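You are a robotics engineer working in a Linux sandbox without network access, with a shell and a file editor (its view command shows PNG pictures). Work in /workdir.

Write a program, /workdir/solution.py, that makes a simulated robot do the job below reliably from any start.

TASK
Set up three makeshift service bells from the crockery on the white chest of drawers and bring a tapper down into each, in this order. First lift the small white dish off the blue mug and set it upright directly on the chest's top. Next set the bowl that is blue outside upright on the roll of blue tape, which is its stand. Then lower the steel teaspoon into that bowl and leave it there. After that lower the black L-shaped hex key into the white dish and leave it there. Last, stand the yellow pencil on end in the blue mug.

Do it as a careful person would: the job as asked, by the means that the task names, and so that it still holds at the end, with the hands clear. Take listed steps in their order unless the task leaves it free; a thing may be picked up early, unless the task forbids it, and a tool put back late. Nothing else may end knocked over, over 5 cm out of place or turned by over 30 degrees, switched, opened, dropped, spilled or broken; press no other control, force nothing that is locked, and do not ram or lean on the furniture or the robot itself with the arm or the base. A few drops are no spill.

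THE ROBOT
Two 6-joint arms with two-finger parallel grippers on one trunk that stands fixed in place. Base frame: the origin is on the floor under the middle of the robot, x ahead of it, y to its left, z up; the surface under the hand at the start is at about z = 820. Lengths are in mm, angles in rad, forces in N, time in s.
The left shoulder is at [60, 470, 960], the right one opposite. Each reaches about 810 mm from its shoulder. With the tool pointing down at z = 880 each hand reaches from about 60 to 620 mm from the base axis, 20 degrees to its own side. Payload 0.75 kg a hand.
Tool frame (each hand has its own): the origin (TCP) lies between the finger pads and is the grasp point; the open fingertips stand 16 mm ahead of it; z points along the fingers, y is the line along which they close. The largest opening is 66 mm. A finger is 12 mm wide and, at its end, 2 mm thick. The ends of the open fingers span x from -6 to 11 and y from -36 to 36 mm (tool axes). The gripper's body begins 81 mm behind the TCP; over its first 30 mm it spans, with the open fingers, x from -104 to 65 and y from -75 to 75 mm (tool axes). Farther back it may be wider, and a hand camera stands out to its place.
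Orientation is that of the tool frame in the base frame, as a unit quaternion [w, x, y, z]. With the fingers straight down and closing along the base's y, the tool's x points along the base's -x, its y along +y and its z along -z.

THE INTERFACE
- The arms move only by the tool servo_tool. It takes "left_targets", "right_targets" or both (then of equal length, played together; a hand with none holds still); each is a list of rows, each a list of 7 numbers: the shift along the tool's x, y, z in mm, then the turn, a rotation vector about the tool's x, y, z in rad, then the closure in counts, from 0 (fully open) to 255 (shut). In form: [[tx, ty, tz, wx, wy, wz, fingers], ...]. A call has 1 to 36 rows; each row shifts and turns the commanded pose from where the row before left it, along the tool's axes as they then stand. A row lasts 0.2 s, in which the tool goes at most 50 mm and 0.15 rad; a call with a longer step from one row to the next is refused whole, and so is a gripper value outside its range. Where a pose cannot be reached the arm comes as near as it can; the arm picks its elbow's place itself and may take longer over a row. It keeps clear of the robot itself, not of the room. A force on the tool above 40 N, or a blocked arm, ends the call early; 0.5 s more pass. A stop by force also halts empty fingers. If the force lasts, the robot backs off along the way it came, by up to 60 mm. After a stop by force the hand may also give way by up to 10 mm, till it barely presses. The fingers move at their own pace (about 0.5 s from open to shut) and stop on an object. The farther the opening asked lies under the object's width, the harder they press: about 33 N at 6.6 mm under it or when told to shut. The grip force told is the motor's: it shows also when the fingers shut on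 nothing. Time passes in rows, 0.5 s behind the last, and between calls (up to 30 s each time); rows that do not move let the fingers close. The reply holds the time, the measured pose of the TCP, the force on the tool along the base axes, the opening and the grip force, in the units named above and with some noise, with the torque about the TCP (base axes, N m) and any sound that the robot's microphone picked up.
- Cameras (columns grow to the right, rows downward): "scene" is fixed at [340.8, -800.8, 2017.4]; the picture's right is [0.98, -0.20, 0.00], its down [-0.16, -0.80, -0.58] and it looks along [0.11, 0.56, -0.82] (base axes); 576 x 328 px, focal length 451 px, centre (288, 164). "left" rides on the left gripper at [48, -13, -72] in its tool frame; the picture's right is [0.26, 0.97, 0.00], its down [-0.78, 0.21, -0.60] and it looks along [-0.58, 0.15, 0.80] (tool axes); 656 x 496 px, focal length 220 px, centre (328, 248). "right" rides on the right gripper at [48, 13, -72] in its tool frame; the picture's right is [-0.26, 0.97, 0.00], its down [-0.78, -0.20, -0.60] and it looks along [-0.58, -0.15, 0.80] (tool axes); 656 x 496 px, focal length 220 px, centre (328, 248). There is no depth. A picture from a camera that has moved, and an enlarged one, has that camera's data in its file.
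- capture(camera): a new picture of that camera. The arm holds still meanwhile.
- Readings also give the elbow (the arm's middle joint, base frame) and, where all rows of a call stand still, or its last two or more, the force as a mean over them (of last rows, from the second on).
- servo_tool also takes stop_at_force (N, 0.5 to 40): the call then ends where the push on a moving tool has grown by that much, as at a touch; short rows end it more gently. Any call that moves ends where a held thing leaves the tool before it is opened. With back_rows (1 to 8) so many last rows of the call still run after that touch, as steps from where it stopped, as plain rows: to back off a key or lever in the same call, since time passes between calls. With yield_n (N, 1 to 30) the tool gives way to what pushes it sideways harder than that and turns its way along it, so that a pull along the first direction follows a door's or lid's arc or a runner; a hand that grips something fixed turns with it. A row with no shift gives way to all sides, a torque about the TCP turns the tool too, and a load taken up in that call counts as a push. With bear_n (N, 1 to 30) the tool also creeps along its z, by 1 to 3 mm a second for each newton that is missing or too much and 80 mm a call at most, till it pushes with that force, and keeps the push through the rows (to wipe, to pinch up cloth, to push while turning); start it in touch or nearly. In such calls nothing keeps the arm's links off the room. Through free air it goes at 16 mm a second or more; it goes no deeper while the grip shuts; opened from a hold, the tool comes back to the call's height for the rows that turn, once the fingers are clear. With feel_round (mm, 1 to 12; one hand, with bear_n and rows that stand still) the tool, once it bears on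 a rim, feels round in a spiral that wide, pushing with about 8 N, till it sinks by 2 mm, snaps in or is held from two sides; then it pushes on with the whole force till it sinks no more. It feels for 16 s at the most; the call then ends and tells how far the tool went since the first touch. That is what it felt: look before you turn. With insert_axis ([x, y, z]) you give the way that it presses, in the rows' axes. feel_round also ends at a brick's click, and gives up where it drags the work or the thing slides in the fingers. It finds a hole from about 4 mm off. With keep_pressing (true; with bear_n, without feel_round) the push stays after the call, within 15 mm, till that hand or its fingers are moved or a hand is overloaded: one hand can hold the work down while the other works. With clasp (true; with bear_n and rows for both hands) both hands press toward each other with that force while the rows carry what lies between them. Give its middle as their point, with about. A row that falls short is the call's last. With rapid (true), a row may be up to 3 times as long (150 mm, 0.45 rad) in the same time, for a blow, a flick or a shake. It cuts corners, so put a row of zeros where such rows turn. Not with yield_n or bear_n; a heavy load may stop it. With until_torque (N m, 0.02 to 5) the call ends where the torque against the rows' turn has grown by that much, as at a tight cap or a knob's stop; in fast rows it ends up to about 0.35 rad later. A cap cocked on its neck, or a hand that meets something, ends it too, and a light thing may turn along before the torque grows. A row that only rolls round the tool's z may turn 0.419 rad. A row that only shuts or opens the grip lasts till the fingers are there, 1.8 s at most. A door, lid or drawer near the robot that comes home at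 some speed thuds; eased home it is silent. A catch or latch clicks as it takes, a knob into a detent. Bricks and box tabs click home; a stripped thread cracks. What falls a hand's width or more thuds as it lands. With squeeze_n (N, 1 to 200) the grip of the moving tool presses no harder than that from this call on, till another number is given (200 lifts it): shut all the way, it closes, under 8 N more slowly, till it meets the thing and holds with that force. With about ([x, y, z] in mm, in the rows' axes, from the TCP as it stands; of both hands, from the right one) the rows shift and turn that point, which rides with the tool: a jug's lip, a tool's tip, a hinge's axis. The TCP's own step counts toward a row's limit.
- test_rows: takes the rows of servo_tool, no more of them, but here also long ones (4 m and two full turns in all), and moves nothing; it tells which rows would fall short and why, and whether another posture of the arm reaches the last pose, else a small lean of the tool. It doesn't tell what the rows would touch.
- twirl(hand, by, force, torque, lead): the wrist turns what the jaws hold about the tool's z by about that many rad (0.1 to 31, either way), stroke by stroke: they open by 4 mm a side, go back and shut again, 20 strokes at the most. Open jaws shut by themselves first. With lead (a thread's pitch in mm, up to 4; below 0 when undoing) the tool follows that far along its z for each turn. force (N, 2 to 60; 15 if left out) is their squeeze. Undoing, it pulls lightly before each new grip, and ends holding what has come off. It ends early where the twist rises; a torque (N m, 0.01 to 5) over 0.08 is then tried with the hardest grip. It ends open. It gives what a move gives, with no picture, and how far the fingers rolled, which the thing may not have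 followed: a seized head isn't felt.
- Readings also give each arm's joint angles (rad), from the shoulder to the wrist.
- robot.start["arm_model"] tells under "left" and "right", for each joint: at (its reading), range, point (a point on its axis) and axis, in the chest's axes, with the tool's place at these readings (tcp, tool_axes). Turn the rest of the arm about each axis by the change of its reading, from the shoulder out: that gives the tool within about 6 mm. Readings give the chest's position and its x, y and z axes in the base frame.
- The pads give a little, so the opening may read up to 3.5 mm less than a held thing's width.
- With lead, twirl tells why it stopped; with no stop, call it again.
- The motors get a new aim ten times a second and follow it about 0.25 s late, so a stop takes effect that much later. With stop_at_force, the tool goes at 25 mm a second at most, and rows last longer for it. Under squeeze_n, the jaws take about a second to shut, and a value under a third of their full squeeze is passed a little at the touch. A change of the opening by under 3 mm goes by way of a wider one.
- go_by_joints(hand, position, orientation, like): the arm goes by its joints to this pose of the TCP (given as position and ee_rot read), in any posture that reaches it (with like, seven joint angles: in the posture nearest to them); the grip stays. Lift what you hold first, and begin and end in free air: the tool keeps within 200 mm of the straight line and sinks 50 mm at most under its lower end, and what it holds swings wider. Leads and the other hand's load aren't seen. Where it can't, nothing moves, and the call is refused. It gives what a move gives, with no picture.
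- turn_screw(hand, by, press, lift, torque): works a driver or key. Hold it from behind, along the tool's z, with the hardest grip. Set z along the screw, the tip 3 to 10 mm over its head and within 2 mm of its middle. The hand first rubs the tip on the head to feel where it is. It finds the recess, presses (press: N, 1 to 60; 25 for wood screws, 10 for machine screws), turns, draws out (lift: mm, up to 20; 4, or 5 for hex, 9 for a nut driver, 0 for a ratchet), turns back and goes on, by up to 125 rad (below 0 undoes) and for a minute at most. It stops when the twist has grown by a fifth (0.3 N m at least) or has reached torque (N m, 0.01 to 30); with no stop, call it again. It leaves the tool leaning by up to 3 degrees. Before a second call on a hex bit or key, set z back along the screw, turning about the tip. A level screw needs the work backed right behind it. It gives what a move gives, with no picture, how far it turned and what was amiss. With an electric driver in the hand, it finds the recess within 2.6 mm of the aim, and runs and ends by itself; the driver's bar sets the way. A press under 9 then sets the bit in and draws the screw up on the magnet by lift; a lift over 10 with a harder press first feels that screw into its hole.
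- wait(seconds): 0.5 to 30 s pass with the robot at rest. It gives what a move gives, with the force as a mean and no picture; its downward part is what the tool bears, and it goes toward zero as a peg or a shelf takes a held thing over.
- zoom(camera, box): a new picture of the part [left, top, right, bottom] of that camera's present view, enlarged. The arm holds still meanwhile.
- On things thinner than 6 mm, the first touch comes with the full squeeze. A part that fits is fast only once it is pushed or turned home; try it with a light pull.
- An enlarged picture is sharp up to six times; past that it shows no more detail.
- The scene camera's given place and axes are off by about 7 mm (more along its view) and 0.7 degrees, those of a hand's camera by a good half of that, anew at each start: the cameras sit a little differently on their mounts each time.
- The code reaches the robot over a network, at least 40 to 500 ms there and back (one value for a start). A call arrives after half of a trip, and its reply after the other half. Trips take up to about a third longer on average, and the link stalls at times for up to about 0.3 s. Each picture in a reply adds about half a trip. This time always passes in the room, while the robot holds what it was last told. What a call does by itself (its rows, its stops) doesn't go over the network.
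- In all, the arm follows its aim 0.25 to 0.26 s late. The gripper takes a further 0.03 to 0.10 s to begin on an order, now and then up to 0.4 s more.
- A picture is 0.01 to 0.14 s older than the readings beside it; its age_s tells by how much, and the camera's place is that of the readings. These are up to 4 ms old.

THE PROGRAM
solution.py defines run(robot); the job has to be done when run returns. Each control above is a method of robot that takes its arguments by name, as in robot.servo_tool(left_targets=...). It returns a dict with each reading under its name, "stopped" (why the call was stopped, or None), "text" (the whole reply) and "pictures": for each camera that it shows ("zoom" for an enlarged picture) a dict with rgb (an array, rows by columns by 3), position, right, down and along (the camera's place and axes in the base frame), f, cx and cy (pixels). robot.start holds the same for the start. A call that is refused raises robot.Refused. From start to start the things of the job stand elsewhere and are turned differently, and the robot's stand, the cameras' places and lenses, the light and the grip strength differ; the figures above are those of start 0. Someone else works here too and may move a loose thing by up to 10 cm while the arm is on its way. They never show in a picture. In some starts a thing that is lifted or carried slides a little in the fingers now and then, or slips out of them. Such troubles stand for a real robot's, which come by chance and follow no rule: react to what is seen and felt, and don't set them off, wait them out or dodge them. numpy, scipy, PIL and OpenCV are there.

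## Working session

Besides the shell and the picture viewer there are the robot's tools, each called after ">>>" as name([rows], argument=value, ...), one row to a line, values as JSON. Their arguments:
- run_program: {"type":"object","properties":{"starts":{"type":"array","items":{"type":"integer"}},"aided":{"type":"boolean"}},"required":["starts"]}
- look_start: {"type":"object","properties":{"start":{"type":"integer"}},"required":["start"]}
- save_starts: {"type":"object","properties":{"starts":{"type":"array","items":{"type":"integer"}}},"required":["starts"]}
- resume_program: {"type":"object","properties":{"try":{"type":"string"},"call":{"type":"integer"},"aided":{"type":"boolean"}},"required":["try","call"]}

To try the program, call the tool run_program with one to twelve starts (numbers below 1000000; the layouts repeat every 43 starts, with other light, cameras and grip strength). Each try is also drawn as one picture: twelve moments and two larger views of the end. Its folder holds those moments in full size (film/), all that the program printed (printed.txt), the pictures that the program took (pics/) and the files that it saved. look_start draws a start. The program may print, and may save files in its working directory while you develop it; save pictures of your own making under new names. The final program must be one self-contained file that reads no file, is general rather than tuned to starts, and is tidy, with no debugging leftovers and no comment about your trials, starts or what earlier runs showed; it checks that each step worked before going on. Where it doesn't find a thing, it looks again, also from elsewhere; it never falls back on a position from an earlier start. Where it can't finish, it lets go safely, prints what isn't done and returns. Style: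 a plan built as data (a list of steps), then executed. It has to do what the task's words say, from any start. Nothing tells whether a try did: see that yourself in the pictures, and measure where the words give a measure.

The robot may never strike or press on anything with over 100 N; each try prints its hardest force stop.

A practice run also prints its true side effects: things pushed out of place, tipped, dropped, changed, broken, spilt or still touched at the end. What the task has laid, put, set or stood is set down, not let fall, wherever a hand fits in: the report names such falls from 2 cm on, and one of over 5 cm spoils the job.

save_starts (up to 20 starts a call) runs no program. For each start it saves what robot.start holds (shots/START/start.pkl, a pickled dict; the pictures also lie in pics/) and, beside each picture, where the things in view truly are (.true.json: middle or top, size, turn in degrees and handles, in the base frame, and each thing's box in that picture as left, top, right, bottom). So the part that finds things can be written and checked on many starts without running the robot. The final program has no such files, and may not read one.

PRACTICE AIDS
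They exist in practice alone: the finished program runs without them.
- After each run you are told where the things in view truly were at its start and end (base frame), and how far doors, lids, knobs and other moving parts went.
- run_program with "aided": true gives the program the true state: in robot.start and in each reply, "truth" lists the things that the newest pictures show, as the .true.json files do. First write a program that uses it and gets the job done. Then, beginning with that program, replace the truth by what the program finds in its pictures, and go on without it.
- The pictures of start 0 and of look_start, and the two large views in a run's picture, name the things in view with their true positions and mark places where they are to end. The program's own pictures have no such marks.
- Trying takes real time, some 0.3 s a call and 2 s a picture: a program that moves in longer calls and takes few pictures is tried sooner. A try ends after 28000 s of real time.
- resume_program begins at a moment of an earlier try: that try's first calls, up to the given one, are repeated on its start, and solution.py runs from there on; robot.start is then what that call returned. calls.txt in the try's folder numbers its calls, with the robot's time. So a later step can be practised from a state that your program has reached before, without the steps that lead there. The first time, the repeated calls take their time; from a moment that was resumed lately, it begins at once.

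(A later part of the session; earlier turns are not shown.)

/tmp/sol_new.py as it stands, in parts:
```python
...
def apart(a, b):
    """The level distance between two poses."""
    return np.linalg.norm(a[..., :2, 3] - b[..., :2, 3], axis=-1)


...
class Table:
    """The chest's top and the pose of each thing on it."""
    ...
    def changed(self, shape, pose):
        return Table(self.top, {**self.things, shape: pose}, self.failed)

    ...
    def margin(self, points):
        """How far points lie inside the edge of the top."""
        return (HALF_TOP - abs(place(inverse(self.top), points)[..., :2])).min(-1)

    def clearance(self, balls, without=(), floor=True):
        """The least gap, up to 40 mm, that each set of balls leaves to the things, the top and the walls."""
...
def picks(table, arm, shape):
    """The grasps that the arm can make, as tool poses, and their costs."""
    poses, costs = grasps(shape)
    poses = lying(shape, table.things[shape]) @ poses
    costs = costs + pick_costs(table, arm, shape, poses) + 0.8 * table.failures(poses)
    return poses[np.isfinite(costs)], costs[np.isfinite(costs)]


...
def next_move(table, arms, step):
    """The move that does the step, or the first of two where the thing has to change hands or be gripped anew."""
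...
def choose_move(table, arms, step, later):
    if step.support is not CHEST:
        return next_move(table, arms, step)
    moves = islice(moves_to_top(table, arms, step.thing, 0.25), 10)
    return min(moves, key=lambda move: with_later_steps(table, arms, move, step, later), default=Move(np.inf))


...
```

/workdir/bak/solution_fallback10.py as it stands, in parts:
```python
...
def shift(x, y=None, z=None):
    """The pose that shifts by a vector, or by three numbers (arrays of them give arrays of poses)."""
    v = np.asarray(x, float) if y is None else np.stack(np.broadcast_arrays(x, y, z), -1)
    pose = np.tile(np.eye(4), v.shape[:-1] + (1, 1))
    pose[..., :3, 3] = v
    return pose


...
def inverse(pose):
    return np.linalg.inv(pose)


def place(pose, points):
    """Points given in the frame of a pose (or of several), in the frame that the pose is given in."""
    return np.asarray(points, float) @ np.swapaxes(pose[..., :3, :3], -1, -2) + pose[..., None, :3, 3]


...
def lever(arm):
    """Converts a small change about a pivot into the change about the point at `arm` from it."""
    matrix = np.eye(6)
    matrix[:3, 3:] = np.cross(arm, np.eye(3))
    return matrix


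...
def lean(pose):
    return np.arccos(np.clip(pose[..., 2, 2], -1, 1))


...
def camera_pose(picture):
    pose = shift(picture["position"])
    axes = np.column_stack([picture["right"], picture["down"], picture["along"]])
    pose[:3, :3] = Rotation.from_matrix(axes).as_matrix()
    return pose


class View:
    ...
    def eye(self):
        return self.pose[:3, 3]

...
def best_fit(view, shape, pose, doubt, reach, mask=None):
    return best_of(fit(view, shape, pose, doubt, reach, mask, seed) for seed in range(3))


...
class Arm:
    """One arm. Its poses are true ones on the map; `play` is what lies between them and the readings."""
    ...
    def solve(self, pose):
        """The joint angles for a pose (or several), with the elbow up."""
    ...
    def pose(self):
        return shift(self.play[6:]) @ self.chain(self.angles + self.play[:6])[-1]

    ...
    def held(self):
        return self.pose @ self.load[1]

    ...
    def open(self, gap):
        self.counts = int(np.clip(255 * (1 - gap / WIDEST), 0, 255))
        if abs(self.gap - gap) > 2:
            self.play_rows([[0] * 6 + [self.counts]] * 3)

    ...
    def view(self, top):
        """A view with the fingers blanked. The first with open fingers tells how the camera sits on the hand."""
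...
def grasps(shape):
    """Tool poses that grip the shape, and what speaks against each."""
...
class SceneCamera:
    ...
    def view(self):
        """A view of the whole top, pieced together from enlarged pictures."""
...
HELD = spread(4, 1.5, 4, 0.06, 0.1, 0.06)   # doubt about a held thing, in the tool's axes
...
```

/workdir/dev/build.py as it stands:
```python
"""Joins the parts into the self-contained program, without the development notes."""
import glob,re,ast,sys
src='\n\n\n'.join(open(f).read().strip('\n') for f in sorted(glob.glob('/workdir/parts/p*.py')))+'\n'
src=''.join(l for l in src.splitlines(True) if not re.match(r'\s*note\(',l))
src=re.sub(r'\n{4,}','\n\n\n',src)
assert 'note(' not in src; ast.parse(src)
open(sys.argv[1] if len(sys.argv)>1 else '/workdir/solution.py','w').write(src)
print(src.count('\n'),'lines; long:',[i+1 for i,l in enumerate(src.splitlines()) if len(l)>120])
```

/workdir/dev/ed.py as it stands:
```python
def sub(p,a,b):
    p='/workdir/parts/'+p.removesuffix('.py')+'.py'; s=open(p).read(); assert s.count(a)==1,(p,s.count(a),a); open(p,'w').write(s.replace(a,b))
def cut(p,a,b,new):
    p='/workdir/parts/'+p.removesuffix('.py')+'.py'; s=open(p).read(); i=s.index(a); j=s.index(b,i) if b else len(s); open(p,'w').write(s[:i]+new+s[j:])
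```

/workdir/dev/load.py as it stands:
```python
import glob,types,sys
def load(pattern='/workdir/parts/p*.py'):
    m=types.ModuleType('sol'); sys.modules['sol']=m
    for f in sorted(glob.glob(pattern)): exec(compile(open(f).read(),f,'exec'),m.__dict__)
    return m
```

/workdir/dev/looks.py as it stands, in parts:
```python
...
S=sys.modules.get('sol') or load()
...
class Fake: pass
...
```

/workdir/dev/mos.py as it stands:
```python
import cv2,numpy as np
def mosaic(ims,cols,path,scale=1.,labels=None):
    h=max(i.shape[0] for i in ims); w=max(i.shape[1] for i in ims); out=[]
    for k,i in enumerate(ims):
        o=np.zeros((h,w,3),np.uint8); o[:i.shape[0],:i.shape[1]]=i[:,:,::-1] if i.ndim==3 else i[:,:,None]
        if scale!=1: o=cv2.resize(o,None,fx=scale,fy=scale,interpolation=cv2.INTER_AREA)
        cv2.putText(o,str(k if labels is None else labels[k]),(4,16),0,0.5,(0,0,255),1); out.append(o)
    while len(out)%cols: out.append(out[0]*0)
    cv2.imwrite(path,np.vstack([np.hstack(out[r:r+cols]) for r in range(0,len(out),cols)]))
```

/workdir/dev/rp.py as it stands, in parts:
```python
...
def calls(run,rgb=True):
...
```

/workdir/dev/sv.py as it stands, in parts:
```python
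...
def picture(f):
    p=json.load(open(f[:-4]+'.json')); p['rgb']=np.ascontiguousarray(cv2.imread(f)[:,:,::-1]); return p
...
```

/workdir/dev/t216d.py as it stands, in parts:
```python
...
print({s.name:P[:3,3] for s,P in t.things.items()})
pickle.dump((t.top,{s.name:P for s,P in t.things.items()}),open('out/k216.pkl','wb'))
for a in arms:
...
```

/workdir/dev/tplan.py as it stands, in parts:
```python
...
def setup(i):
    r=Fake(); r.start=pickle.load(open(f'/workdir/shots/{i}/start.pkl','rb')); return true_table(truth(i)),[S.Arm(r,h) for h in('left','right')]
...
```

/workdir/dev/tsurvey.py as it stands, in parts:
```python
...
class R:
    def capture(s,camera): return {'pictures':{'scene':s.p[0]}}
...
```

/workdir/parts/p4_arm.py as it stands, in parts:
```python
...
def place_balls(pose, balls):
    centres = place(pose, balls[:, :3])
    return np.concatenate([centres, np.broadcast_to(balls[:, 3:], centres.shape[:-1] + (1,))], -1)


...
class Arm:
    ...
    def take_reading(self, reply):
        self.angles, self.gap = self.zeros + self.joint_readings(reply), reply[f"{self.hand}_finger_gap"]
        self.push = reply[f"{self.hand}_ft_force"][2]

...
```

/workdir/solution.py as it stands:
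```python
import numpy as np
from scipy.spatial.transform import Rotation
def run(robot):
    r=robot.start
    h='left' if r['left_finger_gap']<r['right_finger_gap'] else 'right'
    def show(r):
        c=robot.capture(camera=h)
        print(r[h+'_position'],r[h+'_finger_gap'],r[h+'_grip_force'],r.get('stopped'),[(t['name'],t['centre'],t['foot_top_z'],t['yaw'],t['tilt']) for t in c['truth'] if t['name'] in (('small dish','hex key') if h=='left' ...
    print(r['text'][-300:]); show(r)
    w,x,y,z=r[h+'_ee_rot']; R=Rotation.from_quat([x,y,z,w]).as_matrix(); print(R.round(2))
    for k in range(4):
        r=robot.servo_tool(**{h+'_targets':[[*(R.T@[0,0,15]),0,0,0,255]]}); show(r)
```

>>> resume_program(try="050_start221", call=299, aided=true)

```text
start 221: the program ran to its end; ended at 422 s after 9 calls; force stops 1, the hardest at 40 N; side effects: none; picture: runs/052_start221/film.png
truly, at the start (base frame, mm): small dish middle [470.0, -252.0, 926.0], turned 90.0 degrees; white chest top top [511.0, 100.0, 820.0], turned -90.0 degrees; cereal bowl middle [641.0, -123.0, 854.0], turned -15.0 degrees; masking tape middle [492.0, 92.0, 832.0], turned -80.0 degrees; teaspoon middle [345.0, -31.0, 827.0], turned 169.0 degrees; hex key middle [328.0, 186.0, 822.0], turned -57.0 degrees; pencil middle [344.0, -219.0, 824.0], turned -42.0 degrees; mug middle [470.0, -234.0, 867.0], turned 90.0 degrees; lid middle [470.0, 338.0, 1030.0], turned -110.0 degrees; water bottle middle [470.0, 338.0, 926.0], turned -110.0 degrees
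truly, at the end (base frame, mm): small dish middle [366.0, 86.0, 831.0], turned -137.0 degrees; white chest top top [511.0, 100.0, 820.0], turned -90.0 degrees; cereal bowl middle [561.0, 58.0, 870.0], turned -21.0 degrees; masking tape middle [561.0, 58.0, 832.0], turned -79.0 degrees; teaspoon middle [587.0, 51.0, 883.0], turned 163.0 degrees; hex key middle [350.0, 236.0, 822.0], turned -39.0 degrees; pencil middle [344.0, -219.0, 824.0], turned -42.0 degrees; mug middle [470.0, -234.0, 867.0], turned 90.0 degrees; water bottle middle [470.0, 338.0, 926.0], turned -110.0 degrees; top white chest drawer middle [445.0, 100.0, 696.0], slid to 0.0 (shut 0.0, open 343.0); lid middle [470.0, 338.0, 1030.0], turned -110.0 degrees; second white chest drawer middle [444.0, 100.0, 527.0], slid to 0.0 (shut 0.0, open 343.0)
truly, parts that move: top white chest drawer slides from 0 (shut) to 343 (open) mm: 0 at the start, 0 to 0 on the way, 0 at the end; second white chest drawer slides from 0 (shut) to 343 (open) mm: 0 at the start, 0 to 0 on the way, 0 at the end
ht_joint angles: [1.515, -0.461, 0.0, 2.08, -0.073, 1.436, 0.197]
right_elbow: [56.2, -552.4, 1253.2]
left joints allow a turn about the tool's z of: [2.793, -3.142]
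chest position: [0.1, 0.1, 960.0]
chest axes: [[1.0, 0.0, 0.0], [0.0, 1.0, 0.0], [0.0, 0.0, 1.0]]
stops so far: 1, the hardest at 40 N
[324.3, 174.3, 835.8] 4.7 33.4 None [('small dish', [366.0, 86.0, 831.0], [820.0, 843.0], -137.0, 0), ('hex key', [328.0, 186.0, 823.0], [820.0, 825.0], -57.0, 0)]
[[-0.52  0.86  0.01]
 [ 0.86  0.51  0.05]
 [ 0.03  0.03 -1.  ]]
[321.3, 178.2, 837.2] 4.7 32.8 None [('small dish', [366.0, 86.0, 831.0], [820.0, 843.0], -137.0, 0), ('hex key', [324.0, 190.0, 824.0], [821.0, 828.0], -57.0, 2)]
[322.0, 177.5, 852.5] 4.7 32.9 None [('small dish', [366.0, 86.0, 831.0], [820.0, 843.0], -137.0, 0), ('hex key', [325.0, 189.0, 840.0], [836.0, 843.0], -57.0, 1)]
[321.9, 177.9, 867.4] 6.3 0.6 None [('small dish', [366.0, 86.0, 831.0], [820.0, 843.0], -137.0, 0), ('hex key', [324.0, 192.0, 838.0], [820.0, 855.0], -55.0, 27)]
[323.5, 175.6, 877.6] 0.0 25.8 stopped in row 1 (left hand): the held thing left the tool; the commanded pose is now the measured one [('small dish', [366.0, 86.0, 831.0], [820.0, 843.0], -137.0, 0), ('hex key', [350.0, 236.0, 822.0], [820.0, 825.0], -39.0, 0)]
```

```bash
cd /workdir; cp bak/solution_fallback10.py solution.py; cat > dev/t_bite.py <<'E'
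import sys; sys.path.insert(0,'/workdir/dev')
from looks import *; import sv,glob,os,pickle
from multiprocessing import Pool
r=Fake(); r.start=pickle.load(open('/workdir/shots/216/start.pkl','rb'))
def one(run):
    fs=[f for f in sorted(glob.glob(f'runs/{run}/pics/*.png'))[3:] if f.endswith(('left.png','right.png'))]
    if len(fs)<8: return None
    h=fs[0][:-4].split('_')[-1]; a=S.Arm(r,h); top=S.shift(511,150,820); out=[]
    for k,f in enumerate(fs[:6]):
        if not f.endswith(h+'.png'): break
        p=sv.picture(f); r.capture=lambda camera:{'pictures':{h:p}}
        if k==0: m0=a.mount
        a.angles=a.solve(S.camera_pose(p)@S.inverse(m0)); a.gap=66 if k<3 else 2.2
        if k in(1,2,4): continue
        v=a.view(top)
        if k==0: continue
        G,_=S.grasps(S.DISH); H=S.inverse(G[:14]); H=H[np.argsort(S.lean(a.pose@H))[0]]
        a.load=S.DISH,H
        about=S.lever(a.held[:3,3]-a.pose[:3,3])@np.kron(np.eye(2),a.pose[:3,:3])
        x=S.best_fit(v,S.DISH,a.held,about@S.HELD@about.T,24)
        tip=S.place(S.inverse(x.pose)@a.pose,S.FINGERTIP)[0]
        out.append((round(tip[2],1),'r%.0f tilt%.0f sup%.2f'%(np.hypot(*tip[:2]),S.lean(S.inverse(a.held)@x.pose)/S.DEG,x.support)))
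    return out,run,open(f'runs/{run}/printed.txt').read().count('dish')
if __name__=='__main__':
    R=[x for x in Pool(2).map(one,[os.path.basename(d) for p in sys.argv[1:] for d in sorted(glob.glob(f'runs/{p}_*'))]) if x and x[0]]
    R.sort(key=lambda x:-x[0][0][0]); print(len(R),[float(x[0][0][0]) for x in R])
    for x in R[:14]+[x for x in R[14:] if x[2] or float(x[0][0][1][-4:])<.7]: print(x[1],x[2],*['%.1f %s'%o for o in x[0]],sep=' | ')
E
time OMP_NUM_THREADS=1 timeout 300 python dev/t_bite.py 038 039 040 041 042 044 045 048 050
```

```text
56 [17.1, 16.8, 15.3, 15.2, 14.5, 14.5, 14.0, 13.3, 13.2, 12.9, 12.9, 12.6, 12.2, 12.2, 12.0, 11.4, 11.4, 11.4, 11.4, 11.4, 11.3, 11.3, 11.2, 10.9, 10.6, 10.4, 10.3, 10.3, 10.2, 10.2, 10.1, 9.9, 9.6, 9.6, 9.6, 9.5, 9.3, 9.1, 9.1, 9.1, 9.1, 9.0, 8.9, 8.9, 8.8, 8.8, 8.8, 8.7, 8.6, 8.5, 8.5, 8.1, 7.9, 7.9, 7.6, 7.6]
050_start224 | 0 | 17.1 r44 tilt6 sup0.70 | 16.9 r44 tilt7 sup0.65
050_start220 | 0 | 16.8 r46 tilt3 sup0.64 | 12.0 r45 tilt6 sup0.84
042_start181 | 0 | 15.3 r44 tilt7 sup0.82 | 12.6 r44 tilt8 sup0.70
044_start176 | 1 | 15.2 r45 tilt13 sup0.34 | 10.8 r44 tilt3 sup0.79
048_start215 | 0 | 14.5 r44 tilt4 sup0.74 | 15.0 r44 tilt5 sup0.81
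050_start223 | 0 | 14.5 r44 tilt6 sup0.71 | 15.5 r44 tilt6 sup0.74
045_start37 | 0 | 14.0 r43 tilt5 sup0.72 | 15.8 r44 tilt6 sup0.81
042_start185 | 0 | 13.3 r46 tilt6 sup0.94 | 10.2 r44 tilt7 sup0.75
042_start175 | 0 | 13.2 r44 tilt5 sup0.69 | 13.1 r43 tilt5 sup0.82
044_start187 | 0 | 12.9 r44 tilt4 sup0.66 | 10.2 r44 tilt3 sup0.72
044_start193 | 0 | 12.9 r44 tilt3 sup0.76 | 8.3 r42 tilt1 sup0.91
044_start191 | 0 | 12.6 r45 tilt1 sup0.79 | 18.9 r45 tilt6 sup0.67
042_start180 | 0 | 12.2 r44 tilt3 sup0.81 | 9.6 r45 tilt1 sup0.87
048_start82 | 0 | 12.2 r44 tilt3 sup0.77 | 10.8 r44 tilt2 sup0.79
044_start195 | 0 | 12.0 r45 tilt3 sup0.20 | 11.3 r47 tilt12 sup0.23
042_start178 | 0 | 11.4 r44 tilt2 sup0.64 | 9.8 r43 tilt2 sup0.83
045_start42 | 0 | 11.4 r44 tilt2 sup0.66 | 10.7 r46 tilt2 sup0.76
042_start177 | 1 | 11.3 r45 tilt1 sup1.00
050_start221 | 1 | 11.3 r42 tilt3 sup0.86 | 11.3 r47 tilt2 sup0.69
048_start200 | 0 | 11.2 r44 tilt3 sup0.58 | 5.1 r45 tilt7 sup0.35
044_start192 | 0 | 10.9 r46 tilt22 sup0.29
050_start219 | 1 | 9.6 r45 tilt11 sup0.27 | 10.7 r43 tilt1 sup0.75
042_start176 | 1 | 9.3 r44 tilt4 sup0.82 | 8.6 r44 tilt5 sup0.93
050_start227 | 1 | 7.9 r45 tilt1 sup0.85
048_start216 | 1 | 7.6 r42 tilt0 sup0.77 | 12.1 r44 tilt3 sup0.78
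real	0m12.221s
user	0m20.593s
sys	0m0.686s
```

```bash
cd /workdir; python - <<'E'
import sys,glob; sys.path.insert(0,'dev')
from mos import mosaic
import cv2
fs=['runs/050_start227/pics/031_right.png',sorted(glob.glob('runs/051_start227/pics/*right.png'))[-1],sorted(glob.glob('runs/050_start224/pics/*right.png'))[4]]
mosaic([cv2.resize(cv2.imread(f)[90:300,120:520,::-1],None,fx=1.3,fy=1.3) for f in fs],3,'/tmp/m.png',1,fs)
E
cat > solution.py <<'E'
def run(robot):
    r=robot.start; h='right'
    print(r[h+'_position'],r[h+'_finger_gap'],r[h+'_grip_force'],r.get('stopped'),[l for l in r['text'].splitlines() if 'sound' in l or 'thud' in l])
    c=robot.capture(camera=h); print([(t['name'],t['centre'],t['foot_top_z'],t['yaw'],t['tilt']) for t in c['truth'] if t['name']=='small dish'])
E
```

```text
(no output)
```

View /tmp/m.png

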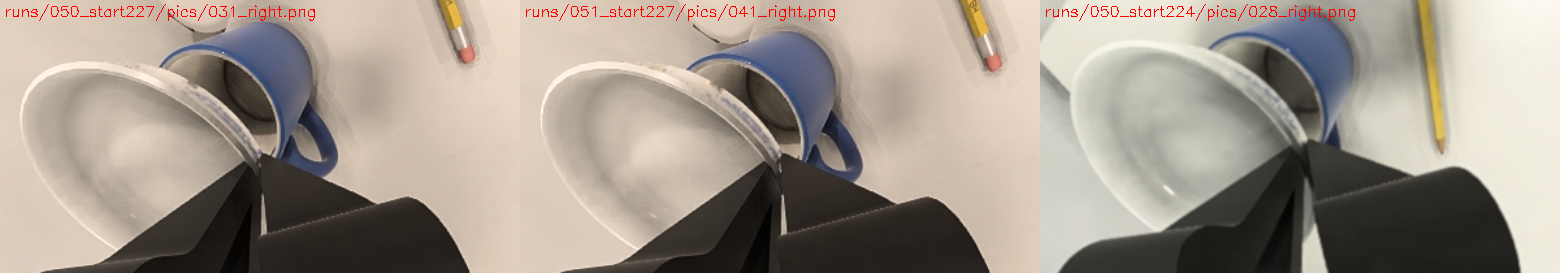

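>>> resume_program(try="050_start227", call=28, aided=true)

```text
start 227: the program ran to its end; ended at 53 s after 1 calls; force stops 0; side effects: dish is still touched; picture: runs/053_start227/film.png
truly, at the start (base frame, mm): small dish middle [470.0, -207.0, 926.0], turned 90.0 degrees; white chest top top [511.0, 200.0, 820.0], turned -90.0 degrees; cereal bowl middle [645.0, -74.0, 854.0], turned 172.0 degrees; masking tape middle [524.0, 223.0, 832.0], turned -108.0 degrees; teaspoon middle [312.0, 117.0, 827.0], turned -105.0 degrees; hex key middle [389.0, 219.0, 822.0], turned 76.0 degrees; pencil middle [352.0, -177.0, 824.0], turned -113.0 degrees; mug middle [470.0, -189.0, 867.0], turned 90.0 degrees; lid middle [470.0, 383.0, 1030.0], turned -110.0 degrees; water bottle middle [470.0, 383.0, 926.0], turned -110.0 degrees
truly, at the end (base frame, mm): small dish middle [384.0, 39.0, 939.0], turned 154.0 degrees; white chest top top [511.0, 200.0, 820.0], turned -90.0 degrees; cereal bowl middle [645.0, -74.0, 854.0], turned 172.0 degrees; masking tape middle [524.0, 223.0, 832.0], turned -108.0 degrees; teaspoon middle [312.0, 117.0, 827.0], turned -105.0 degrees; hex key middle [389.0, 219.0, 822.0], turned 76.0 degrees; pencil middle [352.0, -177.0, 824.0], turned -113.0 degrees; mug middle [471.0, -188.0, 867.0], turned 90.0 degrees; top white chest drawer middle [445.0, 200.0, 696.0], slid to 0.0 (shut 0.0, open 343.0); water bottle middle [470.0, 383.0, 926.0], turned -110.0 degrees; lid middle [470.0, 383.0, 1030.0], turned -110.0 degrees
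truly, parts that move: top white chest drawer slides from 0 (shut) to 343 (open) mm: 0 at the start, 0 to 0 on the way, 0 at the end
[333.6, 23.1, 954.1] 1.8 32.9 None []
[('small dish', [384.0, 38.0, 939.0], [925.0, 953.0], 154.0, 3)]
```

>>> resume_program(try="050_start227", call=29, aided=true)

```text
start 227: the program ran to its end; ended at 55 s after 1 calls; force stops 0; side effects: dish was dropped, not set down; small dish was let fall 11 cm into its place; picture: runs/054_start227/film.png
truly, at the start (base frame, mm): small dish middle [470.0, -207.0, 926.0], turned 90.0 degrees; white chest top top [511.0, 200.0, 820.0], turned -90.0 degrees; cereal bowl middle [645.0, -74.0, 854.0], turned 172.0 degrees; masking tape middle [524.0, 223.0, 832.0], turned -108.0 degrees; teaspoon middle [312.0, 117.0, 827.0], turned -105.0 degrees; hex key middle [389.0, 219.0, 822.0], turned 76.0 degrees; pencil middle [352.0, -177.0, 824.0], turned -113.0 degrees; mug middle [470.0, -189.0, 867.0], turned 90.0 degrees; lid middle [470.0, 383.0, 1030.0], turned -110.0 degrees; water bottle middle [470.0, 383.0, 926.0], turned -110.0 degrees
truly, at the end (base frame, mm): small dish middle [384.0, 39.0, 831.0], turned 154.0 degrees; white chest top top [511.0, 200.0, 820.0], turned -90.0 degrees; cereal bowl middle [645.0, -74.0, 854.0], turned 172.0 degrees; masking tape middle [524.0, 223.0, 832.0], turned -108.0 degrees; teaspoon middle [312.0, 117.0, 827.0], turned -105.0 degrees; hex key middle [389.0, 219.0, 822.0], turned 76.0 degrees; pencil middle [352.0, -177.0, 824.0], turned -113.0 degrees; mug middle [471.0, -188.0, 867.0], turned 90.0 degrees; top white chest drawer middle [445.0, 200.0, 696.0], slid to 0.0 (shut 0.0, open 343.0); water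 bottle middle [470.0, 383.0, 926.0], turned -110.0 degrees; lid middle [470.0, 383.0, 1030.0], turned -110.0 degrees
truly, parts that move: top white chest drawer slides from 0 (shut) to 343 (open) mm: 0 at the start, 0 to 0 on the way, 0 at the end
[333.4, 24.2, 954.3] 30.2 0.1 None ['heard: thud']
[('small dish', [384.0, 39.0, 831.0], [820.0, 843.0], 154.0, 0)]
```

```bash
cd /workdir; cat > solution.py <<'E'
def run(robot):
    r=robot.start
    print([k for k in r if not k.startswith(('left','right'))], r['stopped'])
    print([l for l in r['text'].splitlines() if not l.startswith(('left','chest'))])
E
grep -l "left the tool" runs/*/notes.txt | wc -l; python - <<'E'
import sys,glob,os; sys.path.insert(0,'/workdir/dev')
from rp import calls
for d in sorted(glob.glob('/workdir/runs/*/calls.pkl')):
    run=d.split('/')[-2]; C=calls(run)[1]; prev={}
    for n,name,kw,r in C:
        if name!='servo_tool': continue
        h='left' if 'left_targets' in kw else 'right'; g=r[h+'_finger_gap']
        if 'left the tool' in (r['stopped'] or ''): print(run,n,'LEFT',prev.get(h),g,r[h+'_grip_force'],'thud' in r['text'])
        elif g<1.5 and (prev.get(h) or 0)>=1.5 and prev[h]<15: print(run,n,'gap',prev.get(h),g,r[h+'_grip_force'],'thud' in r['text'])
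        prev[h]=g
E
```

```text
9
009_start12 178 gap 3.0 0.0 18.6 False
009_start12 209 LEFT 4.8 0.0 18.3 False
010_start21 42 LEFT 3.1 0.0 25.4 False
010_start21 153 gap 9.1 0.2 25.9 False
010_start21 154 LEFT 0.2 0.2 25.5 False
012_start9 371 LEFT 3.3 0.1 25.3 False
013_start8 19 gap 3.9 0.0 18.7 False
013_start8 38 gap 4.3 0.0 18.9 False
013_start8 444 gap 4.5 0.0 18.9 False
014_start8 553 gap 4.6 0.0 19.0 False
018_start19 161 LEFT 4.4 0.0 25.3 False
018_start20 140 LEFT 6.9 0.0 18.2 False
018_start20 193 gap 7.5 1.4 25.3 False
018_start20 242 LEFT 7.8 0.1 19.3 True
018_start25 181 gap 4.4 0.1 23.0 True
018_start8 104 LEFT 10.2 0.0 18.9 False
018_start9 145 gap 6.2 0.1 25.0 False
024_start24 317 gap 5.1 1.2 32.8 False
024_start24 343 gap 4.4 0.0 24.9 False
024_start24 344 LEFT 0.0 0.0 24.6 False
027_start23 155 LEFT 4.7 0.0 18.6 False
027_start23 179 gap 4.5 0.1 20.0 False
027_start25 24 gap 3.2 0.1 23.1 False
027_start25 161 gap 6.3 0.1 22.9 False
027_start27 116 gap 10.6 0.0 31.7 False
028_start23 25 gap 13.7 0.0 20.4 False
030_start52 201 gap 4.8 0.1 17.8 False
030_start56 159 gap 5.0 0.1 26.0 False
030_start67 161 gap 4.9 0.1 25.0 False
033_start10 112 LEFT 5.8 0.3 23.7 False
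033_start10 246 gap 1.6 1.4 30.7 False
033_start24 312 gap 4.9 0.0 23.1 False
034_start95 144 gap 6.2 0.2 17.3 False
035_start104 210 LEFT 4.8 0.3 25.1 False
036_start131 207 gap 5.0 0.0 18.6 False
036_start137 257 gap 5.2 0.0 25.8 False
038_start139 204 gap 5.1 0.0 21.3 False
039_start147 302 gap 5.9 0.0 26.0 False
```

>>> resume_program(try="050_start227", call=28)

```text
start 227: the program ran to its end; ended at 53 s after 0 calls; force stops 0; side effects: dish is still touched; picture: runs/055_start227/film.png
truly, at the start (base frame, mm): small dish middle [470.0, -207.0, 926.0], turned 90.0 degrees; white chest top top [511.0, 200.0, 820.0], turned -90.0 degrees; cereal bowl middle [645.0, -74.0, 854.0], turned 172.0 degrees; masking tape middle [524.0, 223.0, 832.0], turned -108.0 degrees; teaspoon middle [312.0, 117.0, 827.0], turned -105.0 degrees; hex key middle [389.0, 219.0, 822.0], turned 76.0 degrees; pencil middle [352.0, -177.0, 824.0], turned -113.0 degrees; mug middle [470.0, -189.0, 867.0], turned 90.0 degrees; lid middle [470.0, 383.0, 1030.0], turned -110.0 degrees; water bottle middle [470.0, 383.0, 926.0], turned -110.0 degrees
truly, at the end (base frame, mm): small dish middle [383.0, 38.0, 942.0], turned 154.0 degrees; white chest top top [511.0, 200.0, 820.0], turned -90.0 degrees; cereal bowl middle [645.0, -74.0, 854.0], turned 172.0 degrees; masking tape middle [524.0, 223.0, 832.0], turned -108.0 degrees; teaspoon middle [312.0, 117.0, 827.0], turned -105.0 degrees; hex key middle [389.0, 219.0, 822.0], turned 76.0 degrees; pencil middle [352.0, -177.0, 824.0], turned -113.0 degrees; mug middle [471.0, -188.0, 867.0], turned 90.0 degrees; top white chest drawer middle [445.0, 200.0, 696.0], slid to 0.0 (shut 0.0, open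 343.0); water bottle middle [470.0, 383.0, 926.0], turned -110.0 degrees; lid middle [470.0, 383.0, 1030.0], turned -110.0 degrees
truly, parts that move: top white chest drawer slides from 0 (shut) to 343 (open) mm: 0 at the start, 0 to 0 on the way, 0 at the end
['stopped', 'text', 'clock', 'chest position', 'chest axes', 'pictures', 'arm_model'] None
['clock: 53.3', 'right_position: [333.6, 23.1, 954.1]', 'right_ee_rot: [-0.115, 0.792, -0.596, 0.065]', 'right_ft_force: [-9.9, -21.5, -3.5]', 'right_ft_torque: [-0.09, -0.01, -0.05]', 'right_finger_gap: 1.9', 'right_grip_force: 32.9', 'right_joint angles: [1.124, 0.627, 0.0, 1.016, -0.178, 1.302, -0.696]', 'right_elbow: [157.8, -266.3, 1167.7]', "right joints allow a turn about the tool's z of: [3.665, -2.269]"]
```

```bash
cd /workdir; python - <<'E'
import sys; sys.path.insert(0,'dev')
from ed import sub
sub('p4_arm','''            if self.load and (self.gap < 0.6 or "left the tool" in (reply["stopped"] or "")):
''','''            if self.load and self.empty():
''')
sub('p4_arm','''    @property
    def pose(self):''','''    def empty(self):
        """Whether the fingers have shut on nothing. A thing that slides can feign that briefly, so it is read twice."""
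        if self.gap < SHUT:
            self.take_reading(self.robot.wait(seconds=0.5))
        return self.gap < SHUT

    @property
    def pose(self):''')
sub('p4_arm','WIDEST = 66.0\n','WIDEST, SHUT = 66.0, 0.6                # gaps between the fingers\n')
E
python dev/build.py; cat > dev/t_far.py <<'E'
import sys; sys.path.insert(0,'/workdir/dev'); from tplan import *
base=list(S.BOWL.grips); EX={'53':[(68.6,47,14,-53)],'60':[(68.6,47,14,-53),(69,49,14,-60)],'+45':[(68.2,45,15,45)]}
def cost(t,arms,g):
    S.BOWL.grips=base+g
    return min(S.picks(t,a,S.BOWL)[1].min(initial=np.inf) for a in arms)
def one(i):
    S.BOWL.grips=base
    t,arms=setup(i); rng=np.random.default_rng(i); t=t.changed(S.DISH,S.choose_move(t,arms,S.PLAN[0],[]).end); out=[]
    for k in range(200):
        a=rng.uniform(0,7); d=rng.uniform(40,100); P=S.shift(d*np.cos(a),d*np.sin(a),0)@t.things[S.BOWL]
        if t.margin(P[:3,3])<70 or t.clearance(S.place_balls(P,S.BOWL.balls),(S.BOWL,),floor=False)<10: continue
        if min(S.apart(P,S.shift(x.shoulder)) for x in arms)>765: continue
        u=t.changed(S.BOWL,P); c=cost(u,arms,[])
        out.append([c]+[cost(u,arms,g) if c>8 else c for g in EX.values()])
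        if len(out)>=12: break
    return out
if __name__=='__main__':
    top,T=pickle.load(open('out/k216.pkl','rb')); t=S.Table(top,{s:T[s.name] for s in S.ROUND_THINGS+S.SLIM_THINGS}); arms=setup(216)[1]
    for n,g in EX.items():
        c=cost(t,arms,g); m=S.next_move(t,arms,S.PLAN[1]); print(n,c,m.cost,m.arm and m.arm.hand,m.spot)
    R=np.array(sum(Pool(2).map(one,range(32)),[])); print(len(R),'inf',np.isinf(R).sum(0),'>8',(R>8).sum(0))
E
time OMP_NUM_THREADS=1 timeout 200 python dev/t_far.py
```

```text
1984 lines; long: []
53 9.943595566197544 10.129034797684414 left None
60 9.943595566197544 10.129034797684414 left None
+45 6.051533646411215 6.089943303573796 left None
384 inf [4 2 0 2] >8 [5 5 5 3]
real	0m25.279s
user	0m41.712s
sys	0m1.326s
```

```bash
cd /workdir; python - <<'E'
import sys; sys.path.insert(0,'dev')
from ed import sub
sub('p2_shapes','(68, 44, 15, -38), (68.2, 45, 15, -45)]','(68, 44, 15, -38), (68.2, 45, 15, -45),\n             (68.6, 47, 14, -53)]')
E
python dev/build.py && cp solution.py bak/solution_fallback11.py && python -c "import solution"; OMP_NUM_THREADS=1 timeout 300 python dev/tplan.py | grep -o '^[0-9]* \|bow[^|]*\|[a-z]* NONE' | cut -c1-17 | tr '\n' ' '
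```

```text
1985 lines; long: []
0  bowL 0.4 t23/23 D 1  bowR 6.5 t23/23 D bowL 0.0 t18/18 D 2  bowR 4.2 t18/18 D bowL 2.2 t40/40 D 3  bowL 0.2 t18/18 D 4  bowR 1.8 t18/18 D bowL 0.0 t18/18 D 5  bowR 2.0 t23/23 D bowL 0.1 t18/18 D 6  bowR 1.5 t34/34 D 7  bowL 0.3 t18/18 D 8  bowR 3.7 t18/18 D bowL 2.2 t40/40 D 9  bowR 2.9 t23/23 D bowL 0.0 t18/18 D 10  bowL 0.0 t18/18 D 11  bowL 0.2 t18/18 D 12  bowR 2.4 t34/34 D bowL 0.0 t18/18 D 13  bowR 2.7 t18/18 D bowL 1.2 t34/34 D 14  bowR 2.9 t18/18 D bowL 0.9 t34/34 D 15  bowL 1.2 t34/34 D 16  bowR 2.1 t23/23 D bowL 0.0 t18/18 D 17  bowR 1.6 t18/18 D bowL 0.1 t18/18 D 18  bowR 4.5 t40/40 D bowL 0.0 t18/18 D 19  bowR 0.4 t18/18 D 20  bowR 2.7 t34/34 D bowL 0.0 t18/18 D 21  bowL 0.0 t18/18 D 22  bowR 1.9 t23/23 D bowL 0.0 t18/18 D 23  bowL 0.1 t18/18 D 24  bowL 0.0 t18/18 D 25  bowL 2.4 t40/40 D 26  bowR 2.3 t18/18 D bowL 0.3 t18/18 D 27  bowL 0.0 t18/18 D 28  bowL 0.0 t18/18 D 29  bowL 0.2 t18/18 D 30  bowL 0.0 t18/18 D 31  bowL 0.1 t18/18 D 
```

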